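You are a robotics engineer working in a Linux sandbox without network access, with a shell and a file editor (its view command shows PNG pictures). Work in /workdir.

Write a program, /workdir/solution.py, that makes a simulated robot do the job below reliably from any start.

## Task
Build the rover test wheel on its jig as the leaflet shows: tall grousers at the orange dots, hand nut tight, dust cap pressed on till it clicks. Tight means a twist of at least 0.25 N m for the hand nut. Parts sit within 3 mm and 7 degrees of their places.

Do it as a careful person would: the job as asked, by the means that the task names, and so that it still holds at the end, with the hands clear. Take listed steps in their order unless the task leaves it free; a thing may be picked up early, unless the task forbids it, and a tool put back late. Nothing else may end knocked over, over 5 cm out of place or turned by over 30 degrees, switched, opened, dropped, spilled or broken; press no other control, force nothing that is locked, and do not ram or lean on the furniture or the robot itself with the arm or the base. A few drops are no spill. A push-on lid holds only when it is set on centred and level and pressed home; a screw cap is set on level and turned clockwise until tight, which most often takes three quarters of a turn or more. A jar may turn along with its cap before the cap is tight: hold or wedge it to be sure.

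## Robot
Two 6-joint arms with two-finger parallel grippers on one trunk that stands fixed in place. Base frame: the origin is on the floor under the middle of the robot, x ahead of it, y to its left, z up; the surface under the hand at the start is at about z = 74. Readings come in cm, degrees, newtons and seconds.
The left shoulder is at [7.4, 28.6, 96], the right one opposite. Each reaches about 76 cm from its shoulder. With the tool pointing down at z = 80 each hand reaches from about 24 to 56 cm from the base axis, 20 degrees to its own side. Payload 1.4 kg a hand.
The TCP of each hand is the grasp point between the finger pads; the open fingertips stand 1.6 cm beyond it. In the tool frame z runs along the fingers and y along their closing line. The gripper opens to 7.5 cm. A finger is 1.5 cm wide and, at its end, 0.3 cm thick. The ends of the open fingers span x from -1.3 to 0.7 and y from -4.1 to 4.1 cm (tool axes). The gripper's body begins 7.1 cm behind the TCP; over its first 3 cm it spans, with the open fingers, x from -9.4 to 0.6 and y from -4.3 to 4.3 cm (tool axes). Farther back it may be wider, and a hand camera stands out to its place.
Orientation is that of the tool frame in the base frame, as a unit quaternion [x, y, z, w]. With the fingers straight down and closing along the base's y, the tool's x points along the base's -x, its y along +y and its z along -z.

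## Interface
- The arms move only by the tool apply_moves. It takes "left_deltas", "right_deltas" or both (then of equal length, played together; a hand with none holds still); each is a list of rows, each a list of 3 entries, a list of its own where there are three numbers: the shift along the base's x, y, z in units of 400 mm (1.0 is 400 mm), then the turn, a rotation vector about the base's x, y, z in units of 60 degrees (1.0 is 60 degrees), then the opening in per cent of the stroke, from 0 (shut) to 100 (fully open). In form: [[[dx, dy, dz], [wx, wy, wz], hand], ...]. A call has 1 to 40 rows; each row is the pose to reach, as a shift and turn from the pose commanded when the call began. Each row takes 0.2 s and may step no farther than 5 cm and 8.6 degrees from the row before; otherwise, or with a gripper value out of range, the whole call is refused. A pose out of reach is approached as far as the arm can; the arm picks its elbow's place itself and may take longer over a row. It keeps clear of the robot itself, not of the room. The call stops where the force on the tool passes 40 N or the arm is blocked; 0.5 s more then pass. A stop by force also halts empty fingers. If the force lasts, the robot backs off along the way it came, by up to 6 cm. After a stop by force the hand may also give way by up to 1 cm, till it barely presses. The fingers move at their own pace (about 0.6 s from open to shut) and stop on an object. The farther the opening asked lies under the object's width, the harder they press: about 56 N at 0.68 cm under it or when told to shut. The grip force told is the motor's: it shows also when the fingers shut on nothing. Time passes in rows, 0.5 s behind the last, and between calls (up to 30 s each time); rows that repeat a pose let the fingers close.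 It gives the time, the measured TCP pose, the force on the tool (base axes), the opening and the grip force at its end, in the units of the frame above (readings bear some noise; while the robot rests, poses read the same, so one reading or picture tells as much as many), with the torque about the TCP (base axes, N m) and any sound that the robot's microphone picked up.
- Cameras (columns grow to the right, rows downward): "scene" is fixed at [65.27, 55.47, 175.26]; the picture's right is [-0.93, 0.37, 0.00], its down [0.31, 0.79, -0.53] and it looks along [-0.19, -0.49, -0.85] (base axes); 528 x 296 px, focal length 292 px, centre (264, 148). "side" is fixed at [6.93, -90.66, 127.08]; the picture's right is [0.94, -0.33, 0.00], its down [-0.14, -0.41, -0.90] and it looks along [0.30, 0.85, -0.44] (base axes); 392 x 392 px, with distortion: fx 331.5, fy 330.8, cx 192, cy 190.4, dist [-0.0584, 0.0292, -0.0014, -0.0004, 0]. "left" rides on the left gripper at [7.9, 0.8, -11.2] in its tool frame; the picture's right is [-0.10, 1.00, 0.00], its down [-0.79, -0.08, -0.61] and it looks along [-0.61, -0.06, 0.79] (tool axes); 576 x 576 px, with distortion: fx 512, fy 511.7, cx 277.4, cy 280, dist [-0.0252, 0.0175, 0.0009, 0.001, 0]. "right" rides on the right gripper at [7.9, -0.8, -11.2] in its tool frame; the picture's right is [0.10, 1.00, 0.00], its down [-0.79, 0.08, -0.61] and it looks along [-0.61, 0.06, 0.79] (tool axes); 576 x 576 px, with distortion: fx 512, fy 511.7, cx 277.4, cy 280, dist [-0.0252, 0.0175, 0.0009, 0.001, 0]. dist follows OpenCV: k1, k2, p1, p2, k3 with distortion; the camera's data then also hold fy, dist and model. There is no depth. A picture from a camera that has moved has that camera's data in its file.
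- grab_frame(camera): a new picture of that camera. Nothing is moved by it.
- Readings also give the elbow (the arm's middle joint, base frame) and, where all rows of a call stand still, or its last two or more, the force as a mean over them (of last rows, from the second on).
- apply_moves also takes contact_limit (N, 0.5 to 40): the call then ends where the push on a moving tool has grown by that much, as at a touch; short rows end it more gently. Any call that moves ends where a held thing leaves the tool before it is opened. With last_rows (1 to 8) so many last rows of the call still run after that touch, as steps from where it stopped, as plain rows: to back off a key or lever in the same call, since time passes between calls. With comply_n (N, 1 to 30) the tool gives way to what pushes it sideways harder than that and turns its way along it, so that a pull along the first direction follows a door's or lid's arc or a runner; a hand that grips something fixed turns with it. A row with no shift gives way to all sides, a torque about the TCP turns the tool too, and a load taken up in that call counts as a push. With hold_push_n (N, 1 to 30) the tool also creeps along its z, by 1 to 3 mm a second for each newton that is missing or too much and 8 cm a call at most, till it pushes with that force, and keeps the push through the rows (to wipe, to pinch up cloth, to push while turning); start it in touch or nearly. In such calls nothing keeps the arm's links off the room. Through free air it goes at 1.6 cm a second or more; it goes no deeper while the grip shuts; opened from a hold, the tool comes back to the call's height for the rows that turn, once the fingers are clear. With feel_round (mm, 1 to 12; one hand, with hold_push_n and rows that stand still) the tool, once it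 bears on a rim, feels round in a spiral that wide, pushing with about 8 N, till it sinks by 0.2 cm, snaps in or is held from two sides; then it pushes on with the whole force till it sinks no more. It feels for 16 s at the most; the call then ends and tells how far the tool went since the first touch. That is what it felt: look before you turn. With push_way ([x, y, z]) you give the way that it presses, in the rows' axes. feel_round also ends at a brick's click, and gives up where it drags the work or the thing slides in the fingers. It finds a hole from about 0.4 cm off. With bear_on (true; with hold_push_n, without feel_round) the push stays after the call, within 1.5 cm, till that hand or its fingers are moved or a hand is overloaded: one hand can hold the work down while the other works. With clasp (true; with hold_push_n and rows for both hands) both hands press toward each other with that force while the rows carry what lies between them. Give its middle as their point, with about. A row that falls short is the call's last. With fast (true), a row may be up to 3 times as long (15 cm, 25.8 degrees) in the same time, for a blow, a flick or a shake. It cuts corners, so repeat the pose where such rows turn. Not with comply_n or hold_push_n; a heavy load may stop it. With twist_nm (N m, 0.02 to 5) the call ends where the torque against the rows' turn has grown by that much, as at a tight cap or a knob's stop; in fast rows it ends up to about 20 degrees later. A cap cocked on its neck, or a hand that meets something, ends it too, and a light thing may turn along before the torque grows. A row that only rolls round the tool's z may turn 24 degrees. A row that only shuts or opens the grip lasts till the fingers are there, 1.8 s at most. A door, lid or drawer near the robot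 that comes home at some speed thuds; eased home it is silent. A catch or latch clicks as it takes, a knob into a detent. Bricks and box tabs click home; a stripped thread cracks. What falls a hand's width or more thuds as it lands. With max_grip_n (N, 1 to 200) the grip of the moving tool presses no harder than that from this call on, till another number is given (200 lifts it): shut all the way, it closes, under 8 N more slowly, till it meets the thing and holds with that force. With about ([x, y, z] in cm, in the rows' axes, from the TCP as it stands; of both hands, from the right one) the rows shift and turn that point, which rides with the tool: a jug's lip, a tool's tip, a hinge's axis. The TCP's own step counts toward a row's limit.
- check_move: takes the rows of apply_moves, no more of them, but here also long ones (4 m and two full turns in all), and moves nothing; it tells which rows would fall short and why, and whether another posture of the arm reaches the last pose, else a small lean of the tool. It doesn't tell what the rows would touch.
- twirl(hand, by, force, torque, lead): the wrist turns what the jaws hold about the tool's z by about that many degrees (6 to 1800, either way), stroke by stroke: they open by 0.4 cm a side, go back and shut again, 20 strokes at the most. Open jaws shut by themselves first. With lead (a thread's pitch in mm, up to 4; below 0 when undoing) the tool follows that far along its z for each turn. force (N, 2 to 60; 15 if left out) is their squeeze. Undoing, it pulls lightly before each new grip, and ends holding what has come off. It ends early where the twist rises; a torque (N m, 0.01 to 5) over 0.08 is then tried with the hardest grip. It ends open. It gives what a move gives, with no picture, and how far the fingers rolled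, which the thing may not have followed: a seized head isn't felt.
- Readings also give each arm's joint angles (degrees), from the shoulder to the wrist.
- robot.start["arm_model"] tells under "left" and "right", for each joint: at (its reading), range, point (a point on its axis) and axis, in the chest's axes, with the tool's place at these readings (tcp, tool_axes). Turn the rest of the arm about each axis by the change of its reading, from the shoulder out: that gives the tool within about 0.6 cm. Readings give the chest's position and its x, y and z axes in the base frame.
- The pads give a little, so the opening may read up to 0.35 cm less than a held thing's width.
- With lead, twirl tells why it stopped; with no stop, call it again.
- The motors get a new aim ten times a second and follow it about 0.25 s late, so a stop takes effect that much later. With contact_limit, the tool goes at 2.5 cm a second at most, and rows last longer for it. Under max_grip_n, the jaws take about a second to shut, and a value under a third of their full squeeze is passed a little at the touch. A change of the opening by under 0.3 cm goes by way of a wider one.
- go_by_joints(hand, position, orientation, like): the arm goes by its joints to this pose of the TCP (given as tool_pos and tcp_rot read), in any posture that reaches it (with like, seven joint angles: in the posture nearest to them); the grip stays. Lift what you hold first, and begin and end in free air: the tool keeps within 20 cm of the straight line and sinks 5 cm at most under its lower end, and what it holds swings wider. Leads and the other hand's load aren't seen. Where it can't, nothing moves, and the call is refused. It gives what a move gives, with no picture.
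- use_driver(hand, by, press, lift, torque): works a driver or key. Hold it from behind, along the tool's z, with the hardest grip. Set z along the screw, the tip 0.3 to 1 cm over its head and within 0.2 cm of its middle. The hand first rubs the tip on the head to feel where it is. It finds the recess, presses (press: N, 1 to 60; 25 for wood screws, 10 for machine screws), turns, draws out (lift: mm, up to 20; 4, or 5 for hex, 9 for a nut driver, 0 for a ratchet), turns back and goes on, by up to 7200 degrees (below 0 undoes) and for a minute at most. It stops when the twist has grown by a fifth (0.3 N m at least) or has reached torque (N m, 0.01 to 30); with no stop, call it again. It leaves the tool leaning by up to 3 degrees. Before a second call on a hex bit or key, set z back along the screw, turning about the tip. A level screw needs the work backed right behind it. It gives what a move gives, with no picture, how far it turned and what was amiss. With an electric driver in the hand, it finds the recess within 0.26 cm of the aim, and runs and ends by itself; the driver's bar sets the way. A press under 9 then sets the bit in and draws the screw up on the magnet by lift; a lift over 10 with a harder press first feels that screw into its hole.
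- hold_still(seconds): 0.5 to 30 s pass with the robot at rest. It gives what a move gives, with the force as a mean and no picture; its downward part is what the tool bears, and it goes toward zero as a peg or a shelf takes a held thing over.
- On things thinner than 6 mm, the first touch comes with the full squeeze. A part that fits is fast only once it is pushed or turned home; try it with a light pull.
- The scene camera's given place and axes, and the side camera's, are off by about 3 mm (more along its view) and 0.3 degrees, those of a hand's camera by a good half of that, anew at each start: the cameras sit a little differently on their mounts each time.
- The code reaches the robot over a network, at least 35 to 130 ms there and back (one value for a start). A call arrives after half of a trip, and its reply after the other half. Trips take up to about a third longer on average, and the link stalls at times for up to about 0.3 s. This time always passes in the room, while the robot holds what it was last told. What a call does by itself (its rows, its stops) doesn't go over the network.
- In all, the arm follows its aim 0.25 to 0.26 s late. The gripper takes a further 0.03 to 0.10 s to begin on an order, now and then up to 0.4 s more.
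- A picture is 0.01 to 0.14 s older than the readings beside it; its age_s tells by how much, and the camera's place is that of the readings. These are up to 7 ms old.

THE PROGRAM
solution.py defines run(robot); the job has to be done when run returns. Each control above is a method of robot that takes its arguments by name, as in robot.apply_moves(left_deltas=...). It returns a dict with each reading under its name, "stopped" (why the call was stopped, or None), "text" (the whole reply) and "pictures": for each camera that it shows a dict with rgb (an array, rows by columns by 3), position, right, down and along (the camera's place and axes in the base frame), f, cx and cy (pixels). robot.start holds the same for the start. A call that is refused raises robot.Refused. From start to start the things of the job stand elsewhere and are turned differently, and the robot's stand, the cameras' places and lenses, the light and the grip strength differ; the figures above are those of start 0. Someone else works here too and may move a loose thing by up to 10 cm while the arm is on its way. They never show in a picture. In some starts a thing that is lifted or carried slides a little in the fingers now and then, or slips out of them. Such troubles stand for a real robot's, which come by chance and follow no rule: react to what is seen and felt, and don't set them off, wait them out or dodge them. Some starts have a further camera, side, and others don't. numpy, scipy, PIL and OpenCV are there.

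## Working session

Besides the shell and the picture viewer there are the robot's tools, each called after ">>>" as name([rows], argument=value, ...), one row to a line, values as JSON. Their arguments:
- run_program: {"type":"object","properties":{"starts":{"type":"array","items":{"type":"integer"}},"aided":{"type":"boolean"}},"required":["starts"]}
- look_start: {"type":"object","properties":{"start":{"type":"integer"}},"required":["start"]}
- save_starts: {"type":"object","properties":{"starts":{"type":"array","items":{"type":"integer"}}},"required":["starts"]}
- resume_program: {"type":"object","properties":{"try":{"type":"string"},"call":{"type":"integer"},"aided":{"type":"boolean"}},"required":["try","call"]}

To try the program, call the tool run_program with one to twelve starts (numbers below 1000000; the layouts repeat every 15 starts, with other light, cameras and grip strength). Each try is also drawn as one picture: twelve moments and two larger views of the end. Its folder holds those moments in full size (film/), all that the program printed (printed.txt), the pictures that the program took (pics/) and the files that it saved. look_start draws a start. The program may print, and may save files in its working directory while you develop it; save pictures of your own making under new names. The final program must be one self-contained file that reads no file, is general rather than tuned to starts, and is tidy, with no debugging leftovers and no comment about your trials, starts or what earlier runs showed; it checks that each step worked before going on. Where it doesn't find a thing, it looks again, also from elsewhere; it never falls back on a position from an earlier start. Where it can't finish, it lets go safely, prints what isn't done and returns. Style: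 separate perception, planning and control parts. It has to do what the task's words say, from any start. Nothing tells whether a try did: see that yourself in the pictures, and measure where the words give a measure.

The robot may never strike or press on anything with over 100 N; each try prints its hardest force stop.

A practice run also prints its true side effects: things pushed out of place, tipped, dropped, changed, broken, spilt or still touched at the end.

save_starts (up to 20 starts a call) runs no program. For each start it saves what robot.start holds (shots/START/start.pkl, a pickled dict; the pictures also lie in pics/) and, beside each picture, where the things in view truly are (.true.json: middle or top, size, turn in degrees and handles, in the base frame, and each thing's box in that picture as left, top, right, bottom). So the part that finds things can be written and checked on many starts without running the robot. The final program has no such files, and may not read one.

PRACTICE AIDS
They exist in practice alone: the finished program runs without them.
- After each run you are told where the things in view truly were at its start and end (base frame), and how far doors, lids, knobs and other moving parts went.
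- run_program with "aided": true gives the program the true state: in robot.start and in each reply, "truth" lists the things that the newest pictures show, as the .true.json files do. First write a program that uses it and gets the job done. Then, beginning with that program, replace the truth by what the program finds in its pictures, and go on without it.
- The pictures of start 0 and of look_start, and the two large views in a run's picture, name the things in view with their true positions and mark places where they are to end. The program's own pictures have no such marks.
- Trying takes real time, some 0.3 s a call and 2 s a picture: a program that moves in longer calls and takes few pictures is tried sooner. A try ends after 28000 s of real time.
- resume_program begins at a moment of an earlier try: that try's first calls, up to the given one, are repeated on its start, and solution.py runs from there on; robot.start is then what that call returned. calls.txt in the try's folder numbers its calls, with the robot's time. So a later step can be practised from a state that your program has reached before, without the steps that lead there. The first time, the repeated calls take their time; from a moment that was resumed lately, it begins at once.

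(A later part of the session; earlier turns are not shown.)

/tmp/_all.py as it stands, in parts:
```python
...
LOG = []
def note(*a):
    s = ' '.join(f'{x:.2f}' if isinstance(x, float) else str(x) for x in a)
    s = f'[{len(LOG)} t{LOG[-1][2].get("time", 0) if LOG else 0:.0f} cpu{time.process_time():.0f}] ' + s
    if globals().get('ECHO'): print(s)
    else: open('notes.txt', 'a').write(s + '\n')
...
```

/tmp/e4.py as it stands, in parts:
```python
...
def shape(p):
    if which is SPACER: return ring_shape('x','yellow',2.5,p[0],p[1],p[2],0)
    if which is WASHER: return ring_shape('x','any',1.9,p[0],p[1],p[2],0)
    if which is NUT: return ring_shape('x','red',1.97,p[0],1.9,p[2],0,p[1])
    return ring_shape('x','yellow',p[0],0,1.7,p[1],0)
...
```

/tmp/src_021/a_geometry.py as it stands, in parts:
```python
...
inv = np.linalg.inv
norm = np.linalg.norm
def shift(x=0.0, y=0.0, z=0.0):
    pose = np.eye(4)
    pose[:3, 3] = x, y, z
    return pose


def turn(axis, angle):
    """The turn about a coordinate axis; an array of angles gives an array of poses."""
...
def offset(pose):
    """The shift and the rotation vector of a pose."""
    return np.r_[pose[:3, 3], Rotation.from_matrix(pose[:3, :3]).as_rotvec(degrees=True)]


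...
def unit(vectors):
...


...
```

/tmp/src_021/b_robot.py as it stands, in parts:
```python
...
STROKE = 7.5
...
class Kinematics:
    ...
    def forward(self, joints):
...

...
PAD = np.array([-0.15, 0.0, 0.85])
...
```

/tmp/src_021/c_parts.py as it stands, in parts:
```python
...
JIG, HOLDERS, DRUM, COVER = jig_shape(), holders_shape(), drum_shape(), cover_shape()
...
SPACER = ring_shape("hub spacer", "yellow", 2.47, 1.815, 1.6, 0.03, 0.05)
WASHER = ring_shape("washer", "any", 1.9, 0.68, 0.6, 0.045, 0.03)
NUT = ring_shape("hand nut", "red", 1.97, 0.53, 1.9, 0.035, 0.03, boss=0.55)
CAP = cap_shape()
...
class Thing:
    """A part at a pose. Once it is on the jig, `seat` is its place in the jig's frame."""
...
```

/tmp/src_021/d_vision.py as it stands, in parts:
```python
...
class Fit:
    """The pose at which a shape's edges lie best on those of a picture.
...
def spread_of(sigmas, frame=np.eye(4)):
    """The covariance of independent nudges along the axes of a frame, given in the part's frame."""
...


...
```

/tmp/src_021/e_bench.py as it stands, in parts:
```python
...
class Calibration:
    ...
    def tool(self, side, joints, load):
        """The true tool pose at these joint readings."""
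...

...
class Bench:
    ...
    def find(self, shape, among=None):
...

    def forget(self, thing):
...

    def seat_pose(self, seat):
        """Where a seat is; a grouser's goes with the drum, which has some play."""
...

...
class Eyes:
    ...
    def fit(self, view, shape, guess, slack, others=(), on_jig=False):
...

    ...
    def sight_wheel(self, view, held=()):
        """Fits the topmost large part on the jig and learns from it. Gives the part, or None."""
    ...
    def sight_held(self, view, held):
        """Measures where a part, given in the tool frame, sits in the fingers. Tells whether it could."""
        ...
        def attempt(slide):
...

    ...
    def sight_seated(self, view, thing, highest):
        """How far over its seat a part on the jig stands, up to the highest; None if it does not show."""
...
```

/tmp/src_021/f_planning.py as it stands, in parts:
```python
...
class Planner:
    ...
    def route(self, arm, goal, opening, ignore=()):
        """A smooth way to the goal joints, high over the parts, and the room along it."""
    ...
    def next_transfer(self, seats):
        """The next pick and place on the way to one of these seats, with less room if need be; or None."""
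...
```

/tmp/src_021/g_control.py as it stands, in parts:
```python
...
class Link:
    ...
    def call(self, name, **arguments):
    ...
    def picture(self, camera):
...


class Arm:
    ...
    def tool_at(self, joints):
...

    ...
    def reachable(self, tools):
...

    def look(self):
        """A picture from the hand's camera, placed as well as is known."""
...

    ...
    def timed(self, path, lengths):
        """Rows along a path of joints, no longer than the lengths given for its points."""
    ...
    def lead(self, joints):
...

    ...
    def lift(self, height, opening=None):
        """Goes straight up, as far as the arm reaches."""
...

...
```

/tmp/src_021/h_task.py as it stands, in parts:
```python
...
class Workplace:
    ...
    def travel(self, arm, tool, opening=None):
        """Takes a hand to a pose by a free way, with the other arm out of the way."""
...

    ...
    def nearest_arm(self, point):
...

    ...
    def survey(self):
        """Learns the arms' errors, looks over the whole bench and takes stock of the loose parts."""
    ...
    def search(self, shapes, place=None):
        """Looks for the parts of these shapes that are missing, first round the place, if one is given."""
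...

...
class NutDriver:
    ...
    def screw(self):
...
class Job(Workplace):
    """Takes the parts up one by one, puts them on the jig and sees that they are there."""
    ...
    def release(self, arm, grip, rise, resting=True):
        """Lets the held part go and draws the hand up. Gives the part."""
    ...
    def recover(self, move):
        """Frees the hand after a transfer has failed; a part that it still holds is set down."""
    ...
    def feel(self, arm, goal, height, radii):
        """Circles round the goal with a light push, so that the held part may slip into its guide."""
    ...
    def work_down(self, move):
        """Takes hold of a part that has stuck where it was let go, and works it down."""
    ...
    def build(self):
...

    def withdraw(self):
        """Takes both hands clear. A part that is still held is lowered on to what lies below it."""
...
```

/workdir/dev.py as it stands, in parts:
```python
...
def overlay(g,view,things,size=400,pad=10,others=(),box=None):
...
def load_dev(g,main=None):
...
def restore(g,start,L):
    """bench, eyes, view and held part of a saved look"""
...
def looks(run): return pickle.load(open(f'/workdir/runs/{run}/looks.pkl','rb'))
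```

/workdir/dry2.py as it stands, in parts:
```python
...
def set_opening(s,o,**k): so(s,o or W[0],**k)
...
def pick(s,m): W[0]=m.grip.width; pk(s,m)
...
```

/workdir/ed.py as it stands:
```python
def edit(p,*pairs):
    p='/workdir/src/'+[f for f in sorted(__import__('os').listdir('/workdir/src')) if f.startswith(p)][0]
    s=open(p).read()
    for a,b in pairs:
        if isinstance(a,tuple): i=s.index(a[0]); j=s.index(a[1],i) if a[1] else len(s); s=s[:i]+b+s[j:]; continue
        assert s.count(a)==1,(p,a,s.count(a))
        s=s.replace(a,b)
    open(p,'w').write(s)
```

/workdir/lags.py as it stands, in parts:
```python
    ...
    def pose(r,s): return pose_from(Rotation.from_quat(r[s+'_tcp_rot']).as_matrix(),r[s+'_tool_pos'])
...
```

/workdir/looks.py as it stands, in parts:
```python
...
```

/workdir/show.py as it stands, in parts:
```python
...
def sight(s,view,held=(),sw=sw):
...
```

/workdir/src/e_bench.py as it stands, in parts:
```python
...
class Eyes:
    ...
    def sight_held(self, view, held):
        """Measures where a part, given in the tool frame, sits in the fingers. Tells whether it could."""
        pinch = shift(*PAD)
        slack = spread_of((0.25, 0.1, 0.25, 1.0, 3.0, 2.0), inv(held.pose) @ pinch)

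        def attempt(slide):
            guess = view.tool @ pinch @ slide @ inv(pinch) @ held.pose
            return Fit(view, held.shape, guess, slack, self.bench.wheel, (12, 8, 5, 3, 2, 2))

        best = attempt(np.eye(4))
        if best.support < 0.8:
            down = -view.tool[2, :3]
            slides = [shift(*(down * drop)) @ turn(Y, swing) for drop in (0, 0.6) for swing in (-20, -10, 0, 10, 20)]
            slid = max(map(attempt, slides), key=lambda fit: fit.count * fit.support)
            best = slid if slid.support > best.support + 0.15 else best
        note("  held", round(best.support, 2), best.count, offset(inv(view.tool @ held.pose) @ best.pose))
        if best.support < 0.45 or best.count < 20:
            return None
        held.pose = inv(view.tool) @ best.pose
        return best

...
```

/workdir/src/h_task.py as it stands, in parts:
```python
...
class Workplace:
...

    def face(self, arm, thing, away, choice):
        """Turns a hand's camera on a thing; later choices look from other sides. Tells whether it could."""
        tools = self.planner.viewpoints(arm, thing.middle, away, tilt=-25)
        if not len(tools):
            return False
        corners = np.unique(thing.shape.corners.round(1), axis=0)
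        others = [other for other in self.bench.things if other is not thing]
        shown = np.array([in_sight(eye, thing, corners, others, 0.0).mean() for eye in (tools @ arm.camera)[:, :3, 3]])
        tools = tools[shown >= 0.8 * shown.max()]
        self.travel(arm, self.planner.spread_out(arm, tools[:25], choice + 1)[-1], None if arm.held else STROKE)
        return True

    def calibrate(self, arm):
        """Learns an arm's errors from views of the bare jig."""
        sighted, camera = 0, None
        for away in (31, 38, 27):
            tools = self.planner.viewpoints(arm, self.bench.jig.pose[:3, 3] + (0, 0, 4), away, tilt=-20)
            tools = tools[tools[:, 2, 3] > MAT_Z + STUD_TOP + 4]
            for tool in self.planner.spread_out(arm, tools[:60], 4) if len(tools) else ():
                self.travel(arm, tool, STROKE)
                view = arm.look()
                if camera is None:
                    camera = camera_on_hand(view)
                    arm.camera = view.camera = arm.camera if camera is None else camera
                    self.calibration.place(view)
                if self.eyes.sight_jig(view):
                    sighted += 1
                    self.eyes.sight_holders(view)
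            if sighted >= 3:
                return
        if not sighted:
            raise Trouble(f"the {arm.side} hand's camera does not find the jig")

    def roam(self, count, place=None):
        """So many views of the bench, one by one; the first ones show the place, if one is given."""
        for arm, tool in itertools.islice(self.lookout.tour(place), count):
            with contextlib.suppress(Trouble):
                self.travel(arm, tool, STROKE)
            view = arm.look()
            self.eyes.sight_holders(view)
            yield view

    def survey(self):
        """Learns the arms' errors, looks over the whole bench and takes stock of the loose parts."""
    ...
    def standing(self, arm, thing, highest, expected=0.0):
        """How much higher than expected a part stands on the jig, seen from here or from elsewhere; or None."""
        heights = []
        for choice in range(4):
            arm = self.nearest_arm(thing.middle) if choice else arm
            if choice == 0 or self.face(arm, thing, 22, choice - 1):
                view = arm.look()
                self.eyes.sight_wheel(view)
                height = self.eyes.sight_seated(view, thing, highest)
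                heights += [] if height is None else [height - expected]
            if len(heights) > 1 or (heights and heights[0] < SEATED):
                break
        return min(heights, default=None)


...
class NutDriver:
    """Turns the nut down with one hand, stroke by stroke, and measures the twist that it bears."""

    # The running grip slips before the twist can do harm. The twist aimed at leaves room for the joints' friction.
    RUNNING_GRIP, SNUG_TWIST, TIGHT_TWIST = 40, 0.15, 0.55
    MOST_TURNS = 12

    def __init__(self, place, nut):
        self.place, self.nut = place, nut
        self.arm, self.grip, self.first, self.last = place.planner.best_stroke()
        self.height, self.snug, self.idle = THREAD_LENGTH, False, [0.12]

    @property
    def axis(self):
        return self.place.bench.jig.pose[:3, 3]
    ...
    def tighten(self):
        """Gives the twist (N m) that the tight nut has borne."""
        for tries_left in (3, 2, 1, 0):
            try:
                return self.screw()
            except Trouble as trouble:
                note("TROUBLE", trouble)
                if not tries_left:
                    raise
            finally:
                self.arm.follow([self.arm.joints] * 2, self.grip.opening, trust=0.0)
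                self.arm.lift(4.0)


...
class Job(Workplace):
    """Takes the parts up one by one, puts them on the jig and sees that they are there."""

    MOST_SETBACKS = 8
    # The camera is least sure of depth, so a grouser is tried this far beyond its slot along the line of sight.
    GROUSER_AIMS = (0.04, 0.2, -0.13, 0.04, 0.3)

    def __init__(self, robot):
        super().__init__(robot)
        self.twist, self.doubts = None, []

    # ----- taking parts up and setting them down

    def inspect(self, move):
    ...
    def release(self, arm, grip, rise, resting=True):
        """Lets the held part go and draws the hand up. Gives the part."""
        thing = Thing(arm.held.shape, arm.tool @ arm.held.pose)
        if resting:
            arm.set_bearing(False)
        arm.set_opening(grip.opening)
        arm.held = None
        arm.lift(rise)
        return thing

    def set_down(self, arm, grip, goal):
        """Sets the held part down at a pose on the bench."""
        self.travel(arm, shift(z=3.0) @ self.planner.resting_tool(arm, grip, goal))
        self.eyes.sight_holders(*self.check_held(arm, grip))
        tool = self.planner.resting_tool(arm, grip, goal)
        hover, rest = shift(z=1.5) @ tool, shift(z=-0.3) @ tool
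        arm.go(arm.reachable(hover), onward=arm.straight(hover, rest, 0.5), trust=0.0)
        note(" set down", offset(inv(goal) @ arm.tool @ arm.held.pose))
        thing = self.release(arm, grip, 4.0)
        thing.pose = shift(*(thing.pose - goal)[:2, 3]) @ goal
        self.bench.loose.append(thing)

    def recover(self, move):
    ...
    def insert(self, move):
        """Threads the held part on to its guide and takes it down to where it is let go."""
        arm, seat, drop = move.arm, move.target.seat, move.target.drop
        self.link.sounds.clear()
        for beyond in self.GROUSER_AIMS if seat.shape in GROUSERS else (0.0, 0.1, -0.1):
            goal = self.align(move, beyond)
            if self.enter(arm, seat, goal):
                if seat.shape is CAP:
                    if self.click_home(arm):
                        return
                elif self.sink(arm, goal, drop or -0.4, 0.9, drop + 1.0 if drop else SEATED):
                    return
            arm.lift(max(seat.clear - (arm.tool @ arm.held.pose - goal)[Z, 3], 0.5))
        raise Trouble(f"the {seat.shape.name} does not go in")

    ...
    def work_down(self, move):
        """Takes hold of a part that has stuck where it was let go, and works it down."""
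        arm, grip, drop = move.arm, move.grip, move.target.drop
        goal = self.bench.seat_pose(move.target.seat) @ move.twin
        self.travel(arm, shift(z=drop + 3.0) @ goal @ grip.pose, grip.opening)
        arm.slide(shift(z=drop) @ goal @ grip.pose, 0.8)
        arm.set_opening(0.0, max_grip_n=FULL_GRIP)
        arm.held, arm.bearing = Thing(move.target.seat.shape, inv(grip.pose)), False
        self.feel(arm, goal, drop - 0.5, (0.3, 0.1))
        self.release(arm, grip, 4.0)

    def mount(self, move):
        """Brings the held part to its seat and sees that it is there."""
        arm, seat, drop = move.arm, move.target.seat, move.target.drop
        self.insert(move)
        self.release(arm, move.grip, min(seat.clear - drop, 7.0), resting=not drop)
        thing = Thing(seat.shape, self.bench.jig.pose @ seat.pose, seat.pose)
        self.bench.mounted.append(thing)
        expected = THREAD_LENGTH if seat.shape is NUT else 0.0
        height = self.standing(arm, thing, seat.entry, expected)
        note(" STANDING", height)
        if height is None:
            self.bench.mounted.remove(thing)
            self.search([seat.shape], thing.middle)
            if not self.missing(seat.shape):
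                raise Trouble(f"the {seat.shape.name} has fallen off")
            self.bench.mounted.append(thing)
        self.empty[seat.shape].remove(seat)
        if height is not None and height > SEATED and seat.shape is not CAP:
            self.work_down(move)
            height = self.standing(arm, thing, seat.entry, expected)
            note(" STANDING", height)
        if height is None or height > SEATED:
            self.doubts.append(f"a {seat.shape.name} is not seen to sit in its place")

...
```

```bash
cd /workdir; awk '/^\[25[3-9] |^\[26[0-9] /' runs/021_start31/notes.txt | cut -c1-150 | grep -v surprise; echo ...; awk '/^\[31[0-9] |^\[3[2-5][0-9] /' runs/021_start31/notes.txt | cut -c1-150 | grep -v "surprise\|holders"; echo; awk '/^\[5[0-9] |^\[6[0-9] /' runs/021_start38/notes.txt | cut -c1-150 | grep -v "surprise\|holders"; echo;  awk '/^\[6[6-9] |^\[7[0-9] /' runs/021_start35/notes.txt | cut -c1-150 | grep -v "surprise\|holders"
```

```text
[253 t518 cpu87]   wheel 0.98 170.00 20
[253 t518 cpu88]   seated short grouser (1.0, 33.0, array([-0.01, -0.01, -0.12, -0.02,  0.83,  1.38]))
[253 t518 cpu88]  STANDING -0.12
[253 t518 cpu89] snap 253
[256 t528 cpu89]   holders 1.00 134.00 [ 0.01  0.   -0.   -0.   -0.01 -0.02]
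[256 t528 cpu90] pick right short grouser [ 31.03 -21.42  74.43] change [-0.08 -0.05 -0.06  0.33 -0.37 -0.12] cost 1.26 stage
[259 t536 cpu90]  miss [ 0.1  -0.22  0.33] width 1.94 2.10
[261 t537 cpu90] TROUBLE the short grouser has slipped out of the fingers
[265 t542 cpu91]   holders 0.96 171.00 [ 0.01 -0.01  0.    0.01 -0.   -0.  ]
[265 t542 cpu91] search []
[265 t542 cpu92] snap 265
[267 t547 cpu92]   holders 0.98 130.00 [-0.    0.02  0.01 -0.02 -0.02  0.02]
[267 t547 cpu93] pick right short grouser [ 31.12 -21.87  74.46] change [-0.03 -0.05 -0.05  0.17  0.09 -0.01] cost 1.52 stage
...
[312 t634 cpu99] pick right wheel cover [ 53.36 -33.59  75.81] change [-0.03  0.04  0.01  0.02 -0.05 -0.27] cost 2.48 seat
[315 t640 cpu99]  miss [ 0.14 -0.1  -0.02] width 4.62 4.76
[317 t642 cpu100]   held 0.73 136.00 [-0.   -0.03  0.02 -0.35 -0.03 -0.27]
[318 t644 cpu100] STOP stopped in row 7 (right hand): the held thing left the tool; the commanded pose is now the measured one []
[318 t644 cpu100] TROUBLE the right arm was stopped: stopped in row 7 (right hand): the held thing left the tool; the commanded pose is now the measur
[322 t651 cpu101] search []
[322 t651 cpu101] snap 322
[324 t655 cpu101] pick right wheel cover [ 56.24 -28.76  75.81] change [-0.01  0.02 -0.   -0.03  0.03  0.03] cost 2.44 seat
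[327 t661 cpu101]  miss [ 0.08 -0.07  0.04] width 4.62 4.76
[329 t662 cpu102]   held 0.68 121.00 [-0.34 -0.19  0.22 -0.4   0.04  0.11]
[331 t668 cpu103]   held 0.61 109.00 [ 0.01 -0.05  0.    0.04  0.02 -0.13]
[331 t668 cpu103]   wheel 0.94 91.00 20
[331 t668 cpu103]   TRUE-mine [ 0.39  0.29 -0.12] z 90.20 tilt 0 cam [ 0.76  0.61 -0.23]
[331 t668 cpu103]   err [ 0.01 -0.09  0.02  0.06  0.28 -0.12]
[332 t670 cpu103]  lower 2.16 [-0.13 -0.04 -0.25 -0.21  0.31 -0.13]
[333 t672 cpu103]  lower 0.16 [ 0.32  0.36  1.23  1.14 -1.02  0.18]
[334 t678 cpu103]  FEEL (0.25, 0.5) [ 0.4   0.25  1.04  0.46 -1.3  -0.16]
[335 t678 cpu103]  lower 0.16 [ 0.39  0.28  1.18  0.61 -1.41 -0.1 ]
[336 t684 cpu103]  FEEL (0.5, 0.8) [ 0.42  0.14  1.08  0.66 -1.4   0.04]
[337 t685 cpu103]  lower 0.16 [ 0.52  0.1   1.22  0.71 -1.6  -0.23]
[340 t689 cpu104]   held 0.60 107.00 [-0.01 -0.02  0.   -0.17  0.17 -0.09]
[340 t689 cpu104]   wheel 0.94 58.00 20
[340 t689 cpu104]   TRUE-mine [ 0.39  0.26 -0.07] z 90.30 tilt 0 cam [ 0.76  0.62 -0.22]
[340 t689 cpu104]   err [-0.07  0.07  0.07 -0.11 -0.05 -0.03]
[341 t691 cpu104]  lower 2.16 [-0.15  0.09  0.08  0.09  0.21  0.23]
[342 t693 cpu104]  lower 0.16 [ 0.19  0.41  1.19  0.84 -0.83  0.16]
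[343 t699 cpu104]  FEEL (0.25, 0.5) [ 0.39  0.18  1.16  0.85 -1.27 -0.17]
[344 t700 cpu104]  lower 0.16 [ 0.41  0.16  1.29  0.9  -1.26 -0.27]
[345 t706 cpu104]  FEEL (0.5, 0.8) [ 0.44 -0.09  0.96  0.56 -1.22 -0.42]
[346 t706 cpu104]  lower 0.16 [ 0.51 -0.03  1.24  0.73 -1.43 -0.37]
[349 t710 cpu105]   held 0.60 107.00 [-0.01  0.   -0.   -0.08  0.2   0.21]
[349 t710 cpu105]   wheel 0.94 68.00 20
[349 t710 cpu105]   TRUE-mine [ 0.34  0.36 -0.08] z 90.20 tilt 0 cam [ 0.75  0.62 -0.22]
[349 t710 cpu105]   err [ 0.04  0.1  -0.02 -0.11  0.15  0.31]
[350 t713 cpu105]  lower 2.16 [ 0.14 -0.03  0.1  -0.15 -0.2  -0.25]
[351 t715 cpu105]  lower 0.16 [-0.12  0.03  1.05  0.    0.06  0.11]
[352 t720 cpu105]  FEEL (0.25, 0.5) [-0.21 -0.19  0.16 -0.1   0.34 -0.18]
[353 t721 cpu105]  lower 0.16 [-0.22 -0.19  0.2  -0.16  0.54 -0.15]
[354 t722 cpu105]  lower -0.40 [-0.21 -0.19  0.36 -0.3   0.49 -0.1 ]
[358 t725 cpu105]   wheel 0.94 155.00 20
[358 t725 cpu106]   seated wheel cover (0.93, 155.0, array([ 0.01,  0.  , -0.  ,  0.01,  0.02,  0.02]))
[358 t725 cpu106]  STANDING -0.00
[358 t725 cpu106] snap 358

[52 t173 cpu65] pick left hub spacer [40.38 12.66 75.75] change [ 0.1   0.03 -0.12  0.28  0.54  0.  ] cost 1.14 seat
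[55 t180 cpu65]  miss [-0.1  -0.03  0.01] width 4.88 4.92
[57 t181 cpu65]   held 0.96 194.00 [ 0.09 -0.01 -0.02  0.04  0.29 -0.54]
[58 t183 cpu65] STOP stopped in row 8 (left hand): the held thing left the tool; the commanded pose is now the measured one []
[58 t183 cpu65] TROUBLE the left arm was stopped: stopped in row 8 (left hand): the held thing left the tool; the commanded pose is now the measured o
[63 t195 cpu66] search []
[63 t195 cpu67] snap 63
[66 t205 cpu67] pick left hub spacer [41.96  9.95 75.82] change [-0.01  0.09 -0.01 -0.19  0.35 -0.  ] cost 1.26 seat
[69 t211 cpu67]  miss [-0.03 -0.01 -0.06] width 4.81 4.92

[67 t182 cpu59]   wheel 0.86 80.00 20
[67 t182 cpu59]   seated hub spacer (0.91, 43.0, array([-0.05,  0.09,  0.06,  0.42,  0.06, -0.18]))
[67 t182 cpu59]  STANDING 0.06
[67 t182 cpu59] snap 67
[69 t188 cpu60] pick left wheel drum [50.05 39.59 78.  ] change [-0.   -0.03  0.01  0.1  -0.01 -0.11] cost 0.21 seat
[71 t192 cpu60] TROUBLE the fingers do not get down to the wheel drum
[73 t194 cpu60] snap 73
[75 t199 cpu61] pick left wheel drum [45.93 30.97 78.  ] change [-7.73 -5.61  0.   -0.01 -0.    2.49] cost 0.40 seat
[77 t202 cpu62] pick left wheel drum [45.97 30.94 78.  ] change [ 0.03 -0.04 -0.   -0.01  0.   -0.01] cost 0.40 seat
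```

```bash
cd /workdir; (python looks.py 021_start31 > /dev/null 2>&1 &) ; python looks.py 021_start38 2>&1 | tail -1; sleep 5; cat > t11.py <<'EOF'
import dev,sys
dev.load_dev(globals()); note=lambda *a:print(*a)
run=sys.argv[1]; ims=[]
st,L=dev.looks(run)
for k in map(int,sys.argv[2:]):
    l=[l for l in L if l['k']==k][0]
    eyes,v,held=dev.restore(globals(),st,l); eyes.sight_held(v,held)
    ims.append(dev.overlay(globals(),v,[Thing(held.shape,v.tool@held.pose)],size=800,box=(288,240,290)))
cv2.imwrite('/tmp/o.png',np.hstack(ims))
EOF
python t11.py 021_start31 329 331
```

```text
021_start38 122
  held 0.68 121.0 [-0.34 -0.19  0.22 -0.4   0.04  0.11]
  held 0.61 109.0 [ 0.01 -0.05  0.    0.04  0.02 -0.13]
```

View /tmp/o.png

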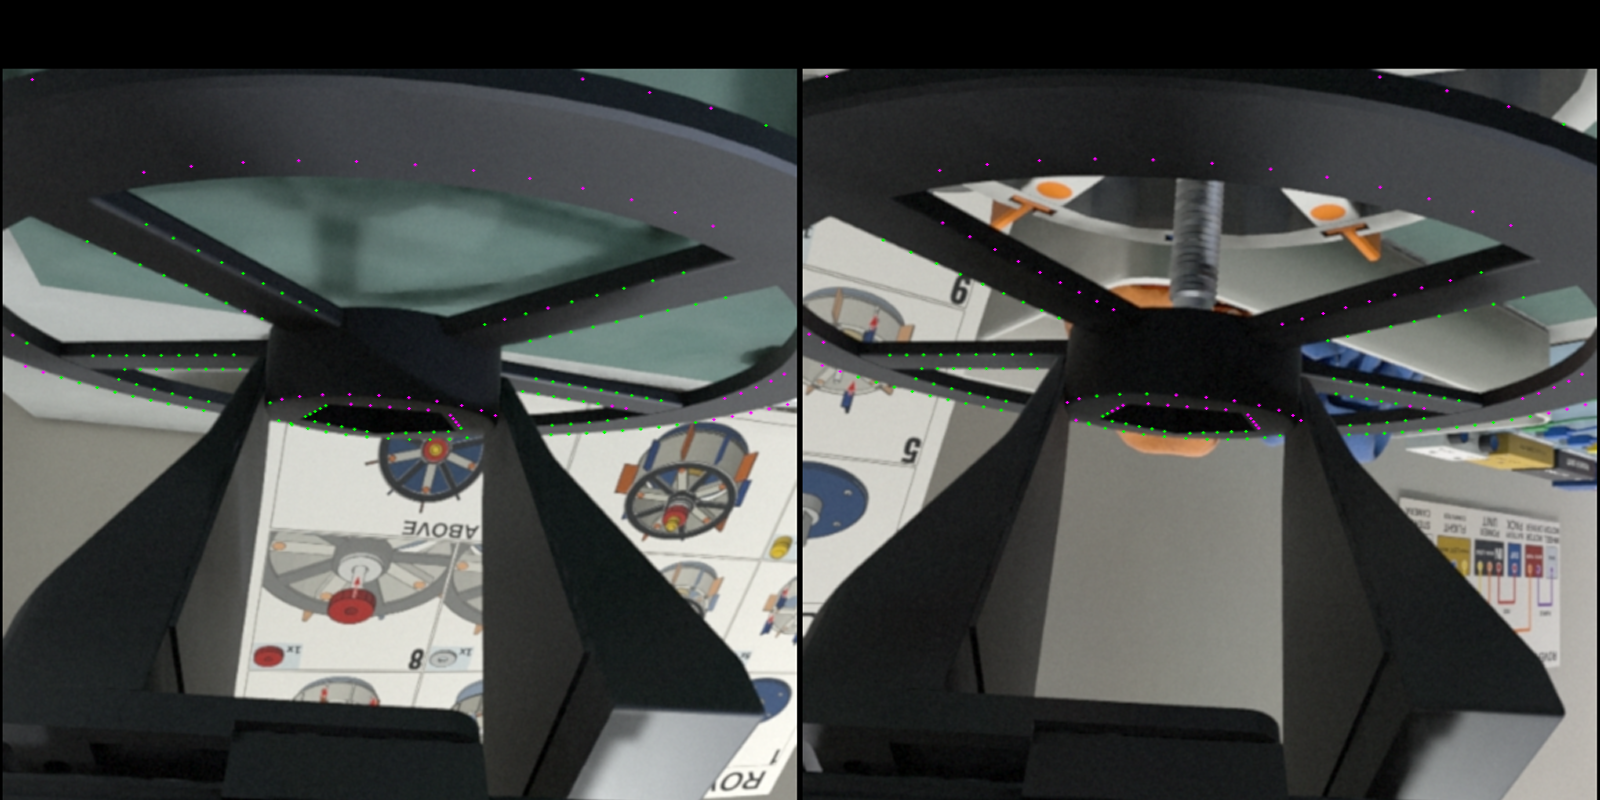

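```bash
cd /workdir; ls runs/021_start31/looks.pkl runs/021_start38/looks.pkl; cat > t12.py <<'EOF'
import dev,sys
dev.load_dev(globals()); note=lambda *a:None
run=sys.argv[1]; ims=[]
st,L=dev.looks(run)
l0=[l for l in L if l['k']==329][0]
for k in (329,331):
    l=[l for l in L if l['k']==k][0]
    eyes,v,held=dev.restore(globals(),st,l); held.pose=l0['held'][1]
    pinch=shift(*PAD); slack = spread_of((0.25, 0.1, 0.25, 1.0, 3.0, 2.0), inv(held.pose) @ pinch)
    g=v.tool@held.pose; ray=unit(g[:3,3]-v.pose[:3,3])
    for d in (-0.6,-0.3,0,0.3,0.6):
      for radii in ((12,8,5,3,2,2),(20,14,9,6,4,3,2,2)):
        f=Fit(v,COVER,g,slack,eyes.bench.wheel,radii,shift(*ray*d)@g)
        print(k,d,radii[0],round(f.support,2),f.count,offset(inv(g)@f.pose))
    ims.append(dev.overlay(globals(),v,[Thing(COVER,g)],size=800,box=(288,240,290)))
cv2.imwrite('/tmp/o.png',np.hstack(ims))
EOF
python t12.py 021_start31
```

```text
runs/021_start31/looks.pkl
runs/021_start38/looks.pkl
329 -0.6 12 0.75 142.0 [-0.01 -0.06  0.16 -0.26  0.09  0.04]
329 -0.6 20 0.76 143.0 [-0.01 -0.07  0.17 -0.27  0.11  0.05]
329 -0.3 12 0.69 122.0 [-0.34 -0.19  0.22 -0.4   0.04  0.1 ]
329 -0.3 20 0.75 141.0 [-0.01 -0.07  0.17 -0.28  0.1   0.07]
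329 0 12 0.68 121.0 [-0.34 -0.19  0.22 -0.4   0.04  0.11]
329 0 20 0.75 141.0 [-0.01 -0.06  0.17 -0.28  0.1   0.06]
329 0.3 12 0.69 132.0 [ 0.02 -0.01  0.15 -0.19 -0.04 -0.43]
329 0.3 20 0.77 144.0 [-0.02 -0.07  0.17 -0.28  0.11  0.05]
329 0.6 12 0.74 142.0 [ 0.06  0.    0.15 -0.27  0.16 -0.23]
329 0.6 20 0.75 141.0 [-0.02 -0.07  0.17 -0.28  0.11  0.08]
331 -0.6 12 0.64 118.0 [-0.04 -0.08  0.15 -0.15 -0.02 -0.27]
331 -0.6 20 0.72 137.0 [ 0.   -0.05  0.16 -0.23  0.07 -0.92]
331 -0.3 12 0.6 108.0 [-0.32 -0.24  0.22 -0.37  0.05 -0.04]
331 -0.3 20 0.72 136.0 [ 0.   -0.05  0.16 -0.23  0.06 -0.94]
331 0 12 0.61 109.0 [-0.31 -0.23  0.22 -0.35  0.04 -0.02]
331 0 20 0.72 136.0 [ 0.   -0.05  0.16 -0.23  0.07 -0.91]
331 0.3 12 0.72 136.0 [ 0.   -0.05  0.16 -0.23  0.06 -0.92]
331 0.3 20 0.72 136.0 [ 0.   -0.05  0.16 -0.23  0.06 -0.92]
331 0.6 12 0.73 141.0 [ 0.05  0.02  0.15 -0.29  0.12 -1.09]
331 0.6 20 0.72 136.0 [ 0.   -0.05  0.16 -0.23  0.06 -0.93]
```

```bash
cd /workdir; cat > t13.py <<'EOF'
import dev,sys
dev.load_dev(globals()); note=lambda *a:None
for run in sys.argv[1:]:
  st,L=dev.looks(run); n=0
  for l in L:
    if not l['held']: continue
    eyes,v,held=dev.restore(globals(),st,l); n+=1
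    slack = spread_of((0.25, 0.1, 0.25, 1.0, 3.0, 2.0), inv(held.pose) @ shift(*PAD)); g=v.tool@held.pose
    a,b=[Fit(v,held.shape,g,slack,eyes.bench.wheel,r) for r in ((12,8,5,3,2,2),(20,14,9,6,4,3,2,2))]
    d=offset(inv(a.pose)@b.pose)
    if norm(d[:3])>0.08 or norm(d[3:])>1.5: print(run,l['k'],held.shape.name,round(a.support,2),a.count,'|',round(b.support,2),b.count,d)
  print(n)
EOF
python t13.py 021_start31 021_start38
```

```text
021_start31 167 tall grouser 0.86 100.0 | 0.85 98.0 [ 0.02 -0.   -0.01  0.08  0.18 -1.74]
021_start31 244 short grouser 0.97 120.0 | 0.94 119.0 [ 0.01 -0.01 -0.07 -2.3   0.24  0.8 ]
021_start31 246 short grouser 0.97 121.0 | 0.94 118.0 [ 0.01 -0.03 -0.07 -2.15  0.22  0.94]
021_start31 261 short grouser 0.13 14.0 | 0.16 19.0 [ 0.06 -0.19  0.2   0.77 -3.99 -0.52]
021_start31 329 wheel cover 0.68 121.0 | 0.75 141.0 [ 0.32  0.12 -0.05  0.12  0.07 -0.05]
021_start31 331 wheel cover 0.61 109.0 | 0.72 136.0 [ 0.33  0.2  -0.06  0.13  0.01 -0.9 ]
021_start31 340 wheel cover 0.6 107.0 | 0.74 141.0 [ 0.34  0.22 -0.07  0.18 -0.02 -0.71]
021_start31 349 wheel cover 0.6 107.0 | 0.75 142.0 [ 0.35  0.2  -0.06  0.12 -0.02 -0.96]
021_start31 385 hand nut 0.79 122.0 | 0.77 122.0 [-0.39 -0.02  0.06  0.05  0.3  -0.15]
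55
021_start38 201 tall grouser 0.86 55.0 | 0.84 52.0 [-0.01  0.08 -0.01  1.07  0.19  0.21]
57
```

```bash
cd /workdir; python - <<'EOF'
from ed import edit
edit('e',
(("        def attempt(slide):","        note(\"  held\""),"""        def attempt(slide, radii=(12, 8, 5, 3, 2, 2)):
            guess = view.tool @ pinch @ slide @ inv(pinch) @ held.pose
            return Fit(view, held.shape, guess, slack, self.bench.wheel, radii)

        best = attempt(np.eye(4))
        if best.support < 0.8:
            wide = attempt(np.eye(4), (20, 14, 9, 6, 4, 3, 2, 2))
            best = wide if wide.support > best.support + 0.03 else best
            down = -view.tool[2, :3]
            slides = [shift(*(down * drop)) @ turn(Y, swing) for drop in (0, 0.6) for swing in (-20, -10, 0, 10, 20)]
            slid = max(map(attempt, slides), key=lambda fit: fit.count * fit.support)
            best = slid if slid.support > best.support + 0.15 else best
"""))
edit('h',
("""                self.travel(arm, tool, STROKE)
                view = arm.look()
                if camera is None:""","""                view = self.view_from(arm, tool)
                if camera is None:"""),
("""            with contextlib.suppress(Trouble):
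                self.travel(arm, tool, STROKE)
            view = arm.look()
""","""            view = self.view_from(arm, tool)
"""),
("""    def face(self, arm, thing""","""    def view_from(self, arm, tool):
        \"\"\"A view from the empty hand at a pose, or from as far as it gets.\"\"\"
        with contextlib.suppress(Trouble):
            self.travel(arm, tool, STROKE)
        return arm.look()

    def face(self, arm, thing"""),
("""            if choice == 0 or self.face(arm, thing, 22, choice - 1):
                view = arm.look()
                self.eyes.sight_wheel(view)
                height = self.eyes.sight_seated(view, thing, highest)
                heights += [] if height is None else [height - expected]
""","""            with contextlib.suppress(Trouble):
                if choice == 0 or self.face(arm, thing, 22, choice - 1):
                    view = arm.look()
                    self.eyes.sight_wheel(view)
                    height = self.eyes.sight_seated(view, thing, highest)
                    heights += [] if height is None else [height - expected]
"""),
("for tries_left in (3, 2, 1, 0):\n            try:\n                return self.screw()","for tries_left in reversed(range(self.MOST_TRIES)):\n            try:\n                return self.screw()"),
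("    MOST_TURNS = 12\n","    MOST_TURNS, MOST_TRIES = 12, 6\n"),
("else (0.0, 0.1, -0.1):","else self.AXLE_AIMS:"),
("""so a grouser is tried this far beyond its slot along the line of sight.
    GROUSER_AIMS = (0.04, 0.2, -0.13, 0.04, 0.3)""","""so a part is tried this far beyond its seat along the line of sight.
    GROUSER_AIMS, AXLE_AIMS = (0.04, 0.2, -0.13, 0.04, 0.3), (0.0, -0.25, 0.25)"""),
("""        self.feel(arm, goal, drop - 0.5, (0.3, 0.1))
        self.release(arm, grip, 4.0)
""","""        try:
            self.feel(arm, goal, drop - 0.5, (0.3, 0.1))
        finally:
            self.release(arm, grip, 4.0)
"""),
("""        \"\"\"Lets the held part go and draws the hand up. Gives the part.\"\"\"
        thing = Thing(arm.held.shape, arm.tool @ arm.held.pose)
""","""        \"\"\"Lets the held part go and draws the hand up.\"\"\"
"""),
("""        arm.lift(rise)
        return thing
""","""        with contextlib.suppress(Stopped):
            arm.lift(rise)
"""),
("""        thing = self.release(arm, grip, 4.0)
        thing.pose = shift(*(thing.pose - goal)[:2, 3]) @ goal
        self.bench.loose.append(thing)
""","""        self.bench.loose.append(Thing(arm.held.shape, shift(*(arm.tool @ arm.held.pose - goal)[:2, 3]) @ goal))
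        self.release(arm, grip, 4.0)
"""),
("""            self.work_down(move)
            height""","""            with contextlib.suppress(Trouble):
                self.work_down(move)
            height"""),
)
EOF
cat > m_drop.py <<'EOF'
def main(robot):
    job = Job(robot); job.survey()
    rng = np.random.default_rng(int(abs(robot.start['left_tool_pos'][0]) * 100))
    for rep in range(3):
        for shape in (CAP, NUT, SPACER, WASHER):
            if not job.bench.find(shape): continue
            try:
                move = job.planner.next_transfer(job.empty[shape]); arm = move.arm
                job.pick(move)
                seat = move.target.seat
                goal = arm.reachable(shift(z=seat.clear) @ job.bench.seat_pose(seat) @ move.twin @ inv(arm.held.pose))
                path, room = job.planner.route(arm, goal, arm.opening)
                rows = arm.timed(path, np.maximum(1.4 * room, 1.5))
                far = [k for k, r in enumerate(rows) if norm((arm.tool_at(r) - job.bench.jig.pose)[:2, 3]) > 13]
                k = int(rng.integers(2, max(len(far), 3)))
                cmds = [r + arm.lead(r) for r in rows[:k + 2]]
                start, poses = arm.chain.forward(arm.command), arm.chain.forward(np.array(cmds))
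                turns = Rotation.from_matrix(poses[:, :3, :3] @ start[:3, :3].T).as_rotvec(degrees=True)
                R = [[((p - start)[:3, 3] / 40).tolist(), (s / 60).tolist(), 0 if i < k - 2 else 100 * (arm.opening + 0.6) / STROKE] for i, (p, s) in enumerate(zip(poses, turns))]
                arm.link.call('apply_moves', **{arm.side + '_deltas': R})
                arm.command, arm.aim, arm.held, arm.asked_opening = cmds[-1], rows[:k + 2][-1], None, STROKE
                place = arm.tool[:3, 3]; arm.set_opening(STROKE); arm.lift(4)
                job.link.picture('scene')
                T = [t for t in job.link.readings['truth'] if shape.name in t['name']]
                note('DROP', shape.name, k, len(rows), place, [(t['centre'], t['tilt']) for t in T])
                job.SEARCH_VIEWS = 4; job.search([shape], place)
                note('FOUND', [t.middle for t in job.bench.find(shape)])
                if T and T[0]['tilt'] > 20 and shape in (CAP, NUT):
                    th = Thing(shape, shift(*T[0]['centre']))
                    for t in job.bench.find(shape): job.bench.forget(t)
                    for c in range(3):
                        a = job.nearest_arm(th.middle)
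                        if job.face(a, th, 20, c): a.look(); note('ODD', shape.name, len(LOG), [t for t in job.link.readings['truth'] if shape.name in t['name']])
            except Trouble as e:
                note('TROUBLE', e); job.recover(move)
    job.withdraw()
EOF
python dry2.py; python -c "import dev; dev.build('m_drop.py')"
```

```text
The wheel is built: the hand nut bore 0.60 N m and the dust cap clicked.
0 459.4000000000004 16.563632948000002
The wheel is built: the hand nut bore 0.60 N m and the dust cap clicked.
1 514.2000000000003 14.154339638
```

>>> run_program(starts=[2,4,6,7], aided=true)

```text
start 2: the program ran to its end; ended at 432 s after 209 calls; force stops 0; side effects: none; picture: runs/022_start2/film.png
truly, at the start (base frame, cm): hub spacer middle [62.8, 8.4, 75.8], turned 105.0 degrees; wheel drum middle [54.7, 32.1, 78.0], turned 92.0 degrees; tall grouser middle [41.0, -2.5, 77.8], turned -68.0 degrees; short grouser middle [41.5, -9.8, 77.8], turned 28.0 degrees; tall grouser middle [35.1, 3.9, 77.8], turned 90.0 degrees; short grouser middle [46.9, -24.2, 77.8], turned 25.0 degrees; tall grouser middle [47.0, 10.2, 77.8], turned -31.0 degrees; short grouser middle [43.8, -28.3, 77.8], turned -111.0 degrees; tall grouser middle [47.0, 18.0, 77.8], turned -57.0 degrees; short grouser middle [34.4, -30.4, 77.8], turned -61.0 degrees; tall grouser middle [37.2, 23.9, 77.8], turned 85.0 degrees; short grouser middle [33.8, -38.9, 77.8], turned 163.0 degrees; wheel cover middle [57.5, -46.2, 75.8], turned -24.0 degrees; thick washer middle [63.0, -25.3, 76.3], turned -90.0 degrees; hand nut middle [53.4, -24.0, 75.9], turned 162.0 degrees; dust cap middle [52.2, 16.7, 75.8], turned 107.0 degrees
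truly, at the end (base frame, cm): hub spacer middle [62.0, 9.0, 75.8], turned 111.0 degrees; wheel drum middle [54.7, 32.1, 78.0], turned 92.0 degrees; tall grouser middle [41.0, -2.5, 77.8], turned -68.0 degrees; short grouser middle [41.5, -9.8, 77.8], turned 28.0 degrees; tall grouser middle [35.1, 3.9, 77.8], turned 89.0 degrees; short grouser middle [46.9, -24.2, 77.8], turned 25.0 degrees; tall grouser middle [47.0, 10.2, 77.8], turned -31.0 degrees; short grouser middle [43.8, -28.3, 77.8], turned -111.0 degrees; tall grouser middle [47.0, 18.0, 77.8], turned -57.0 degrees; short grouser middle [34.4, -30.4, 77.8], turned -61.0 degrees; tall grouser middle [37.2, 23.9, 77.8], turned 85.0 degrees; short grouser middle [33.8, -38.9, 77.8], turned 163.0 degrees; wheel cover middle [57.5, -46.2, 75.8], turned -24.0 degrees; thick washer middle [62.9, -25.3, 76.3], turned -90.0 degrees; hand nut middle [53.5, -23.5, 75.9], turned 167.0 degrees; dust cap middle [52.6, 16.5, 75.8], turned 106.0 degrees

start 4: the program ran to its end; ended at 451 s after 220 calls; force stops 0; side effects: none; picture: runs/022_start4/film.png
truly, at the start (base frame, cm): hub spacer middle [53.5, 18.9, 75.8], turned 67.0 degrees; wheel drum middle [41.3, 40.9, 78.0], turned 179.0 degrees; tall grouser middle [24.6, 7.4, 77.8], turned -51.0 degrees; short grouser middle [27.7, -5.3, 77.8], turned 20.0 degrees; tall grouser middle [25.9, 14.4, 77.8], turned -48.0 degrees; short grouser middle [25.2, -9.7, 77.8], turned 84.0 degrees; tall grouser middle [33.2, 20.9, 77.8], turned -7.0 degrees; short grouser middle [28.5, -21.6, 77.8], turned -79.0 degrees; tall grouser middle [28.5, 22.5, 77.8], turned -5.0 degrees; short grouser middle [37.5, -24.8, 77.8], turned -1.0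 degrees; tall grouser middle [29.3, 38.4, 77.8], turned 103.0 degrees; short grouser middle [26.8, -37.5, 77.8], turned 100.0 degrees; wheel cover middle [43.0, -46.2, 75.8], turned -27.0 degrees; thick washer middle [53.0, -20.3, 76.3], turned -90.0 degrees; hand nut middle [38.9, -17.5, 75.9], turned -31.0 degrees; dust cap middle [43.5, 14.0, 75.8], turned -154.0 degrees
truly, at the end (base frame, cm): hub spacer middle [52.9, 19.4, 75.8], turned 67.0 degrees; wheel drum middle [41.3, 40.9, 78.0], turned 179.0 degrees; tall grouser middle [24.6, 7.4, 77.8], turned -51.0 degrees; short grouser middle [27.7, -5.3, 77.8], turned 20.0 degrees; tall grouser middle [25.9, 14.4, 77.8], turned -48.0 degrees; short grouser middle [25.2, -9.7, 77.8], turned 84.0 degrees; tall grouser middle [33.2, 20.9, 77.8], turned -7.0 degrees; short grouser middle [28.5, -21.6, 77.8], turned -79.0 degrees; tall grouser middle [28.5, 22.5, 77.8], turned -5.0 degrees; short grouser middle [37.5, -24.8, 77.8], turned -1.0 degrees; tall grouser middle [29.3, 38.4, 77.8], turned 103.0 degrees; short grouser middle [26.8, -37.5, 77.8], turned 100.0 degrees; wheel cover middle [43.0, -46.2, 75.8], turned -27.0 degrees; thick washer middle [53.0, -20.3, 76.3], turned -89.0 degrees; hand nut middle [38.8, -17.0, 75.9], turned -28.0 degrees; dust cap middle [43.7, 14.1, 75.8], turned -157.0 degrees

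start 6: the program ran to its end; ended at 380 s after 171 calls; force stops 0; side effects: none; picture: runs/022_start6/film.png
truly, at the start (base frame, cm): hub spacer middle [30.1, 40.7, 75.8], turned 11.0 degrees; wheel drum middle [47.0, 37.7, 78.0], turned -90.0 degrees; tall grouser middle [27.7, 11.7, 77.8], turned -1.0 degrees; short grouser middle [31.0, -4.4, 77.8], turned 8.0 degrees; tall grouser middle [35.4, 22.1, 77.8], turned 31.0 degrees; short grouser middle [29.2, -10.8, 77.8], turned -12.0 degrees; tall grouser middle [24.6, 24.2, 77.8], turned -113.0 degrees; short grouser middle [38.3, -17.8, 77.8], turned 114.0 degrees; tall grouser middle [34.8, 33.1, 77.8], turned -140.0 degrees; short grouser middle [34.7, -23.7, 77.8], turned -115.0 degrees; tall grouser middle [29.2, 35.2, 77.8], turned -180.0 degrees; short grouser middle [29.8, -26.6, 77.8], turned -134.0 degrees; wheel cover middle [45.2, -40.2, 75.8], turned -37.0 degrees; thick washer middle [53.0, -15.3, 76.3], turned -90.0 degrees; hand nut middle [46.4, -19.5, 75.9], turned 143.0 degrees; dust cap middle [41.1, 18.0, 75.8], turned 179.0 degrees
truly, at the end (base frame, cm): hub spacer middle [37.9, 34.1, 81.6], turned -15.0 degrees; wheel drum middle [47.0, 37.7, 78.0], turned -90.0 degrees; tall grouser middle [27.7, 11.7, 77.8], turned -1.0 degrees; short grouser middle [31.0, -4.4, 77.8], turned 8.0 degrees; tall grouser middle [35.4, 22.1, 77.8], turned 31.0 degrees; short grouser middle [29.2, -10.8, 77.8], turned -12.0 degrees; tall grouser middle [24.6, 24.2, 77.8], turned -113.0 degrees; short grouser middle [38.3, -17.8, 77.8], turned 114.0 degrees; tall grouser middle [34.7, 33.1, 77.8], turned -140.0 degrees; short grouser middle [34.7, -23.7, 77.8],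 turned -115.0 degrees; tall grouser middle [29.2, 35.2, 77.8], turned -180.0 degrees; short grouser middle [29.8, -26.6, 77.8], turned -134.0 degrees; wheel cover middle [45.2, -40.2, 75.8], turned -37.0 degrees; thick washer middle [53.0, -14.6, 76.4], turned -88.0 degrees; hand nut middle [46.5, -19.2, 75.9], turned 144.0 degrees; dust cap middle [40.0, 25.1, 75.8], turned -161.0 degrees

start 7: the program ran to its end; ended at 461 s after 219 calls; force stops 0; side effects: none; picture: runs/022_start7/film.png
truly, at the start (base frame, cm): hub spacer middle [57.2, 24.4, 75.8], turned 74.0 degrees; wheel drum middle [52.0, 42.7, 78.0], turned -90.0 degrees; tall grouser middle [44.7, 21.3, 77.8], turned -128.0 degrees; short grouser middle [26.2, 1.8, 74.5], turned 49.0 degrees; tall grouser middle [31.9, 24.6, 77.8], turned -1.0 degrees; short grouser middle [32.9, -3.9, 77.8], turned 129.0 degrees; tall grouser middle [39.9, 29.1, 77.8], turned 121.0 degrees; short grouser middle [38.9, -17.3, 77.8], turned -73.0 degrees; tall grouser middle [29.7, 33.5, 77.8], turned -60.0 degrees; short grouser middle [31.4, -21.3, 77.8], turned -16.0 degrees; tall grouser middle [36.4, 43.3, 77.8], turned -24.0 degrees; short grouser middle [38.6, -28.0, 77.8], turned 14.0 degrees; wheel cover middle [53.3, -29.6, 75.8], turned -75.0 degrees; thick washer middle [58.0, -10.3, 76.3], turned -90.0 degrees; hand nut middle [46.4, -11.9, 75.9], turned -24.0 degrees; dust cap middle [48.9, 26.4, 75.8], turned 177.0 degrees
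truly, at the end (base frame, cm): hub spacer middle [56.4, 24.7, 75.8], turned 75.0 degrees; wheel drum middle [52.0, 42.7, 78.0], turned -90.0 degrees; tall grouser middle [44.7, 21.3, 77.8], turned -128.0 degrees; short grouser middle [26.2, 1.8, 74.5], turned 49.0 degrees; tall grouser middle [31.9, 24.6, 77.8], turned -1.0 degrees; short grouser middle [32.9, -3.9, 77.8], turned 129.0 degrees; tall grouser middle [39.9, 29.1, 77.8], turned 121.0 degrees; short grouser middle [38.9, -17.3, 77.8], turned -73.0 degrees; tall grouser middle [29.7, 33.5, 77.8], turned -59.0 degrees; short grouser middle [31.4, -21.3, 77.8], turned -16.0 degrees; tall grouser middle [36.4, 43.3, 77.8], turned -24.0 degrees; short grouser middle [38.6, -28.0, 77.8], turned 14.0 degrees; wheel cover middle [53.3, -29.6, 75.8], turned -75.0 degrees; thick washer middle [56.9, -4.7, 75.3], turned -75.0 degrees; hand nut middle [46.8, -11.5, 75.9], turned -30.0 degrees; dust cap middle [49.5, 26.6, 75.8], turned 175.0 degrees
```

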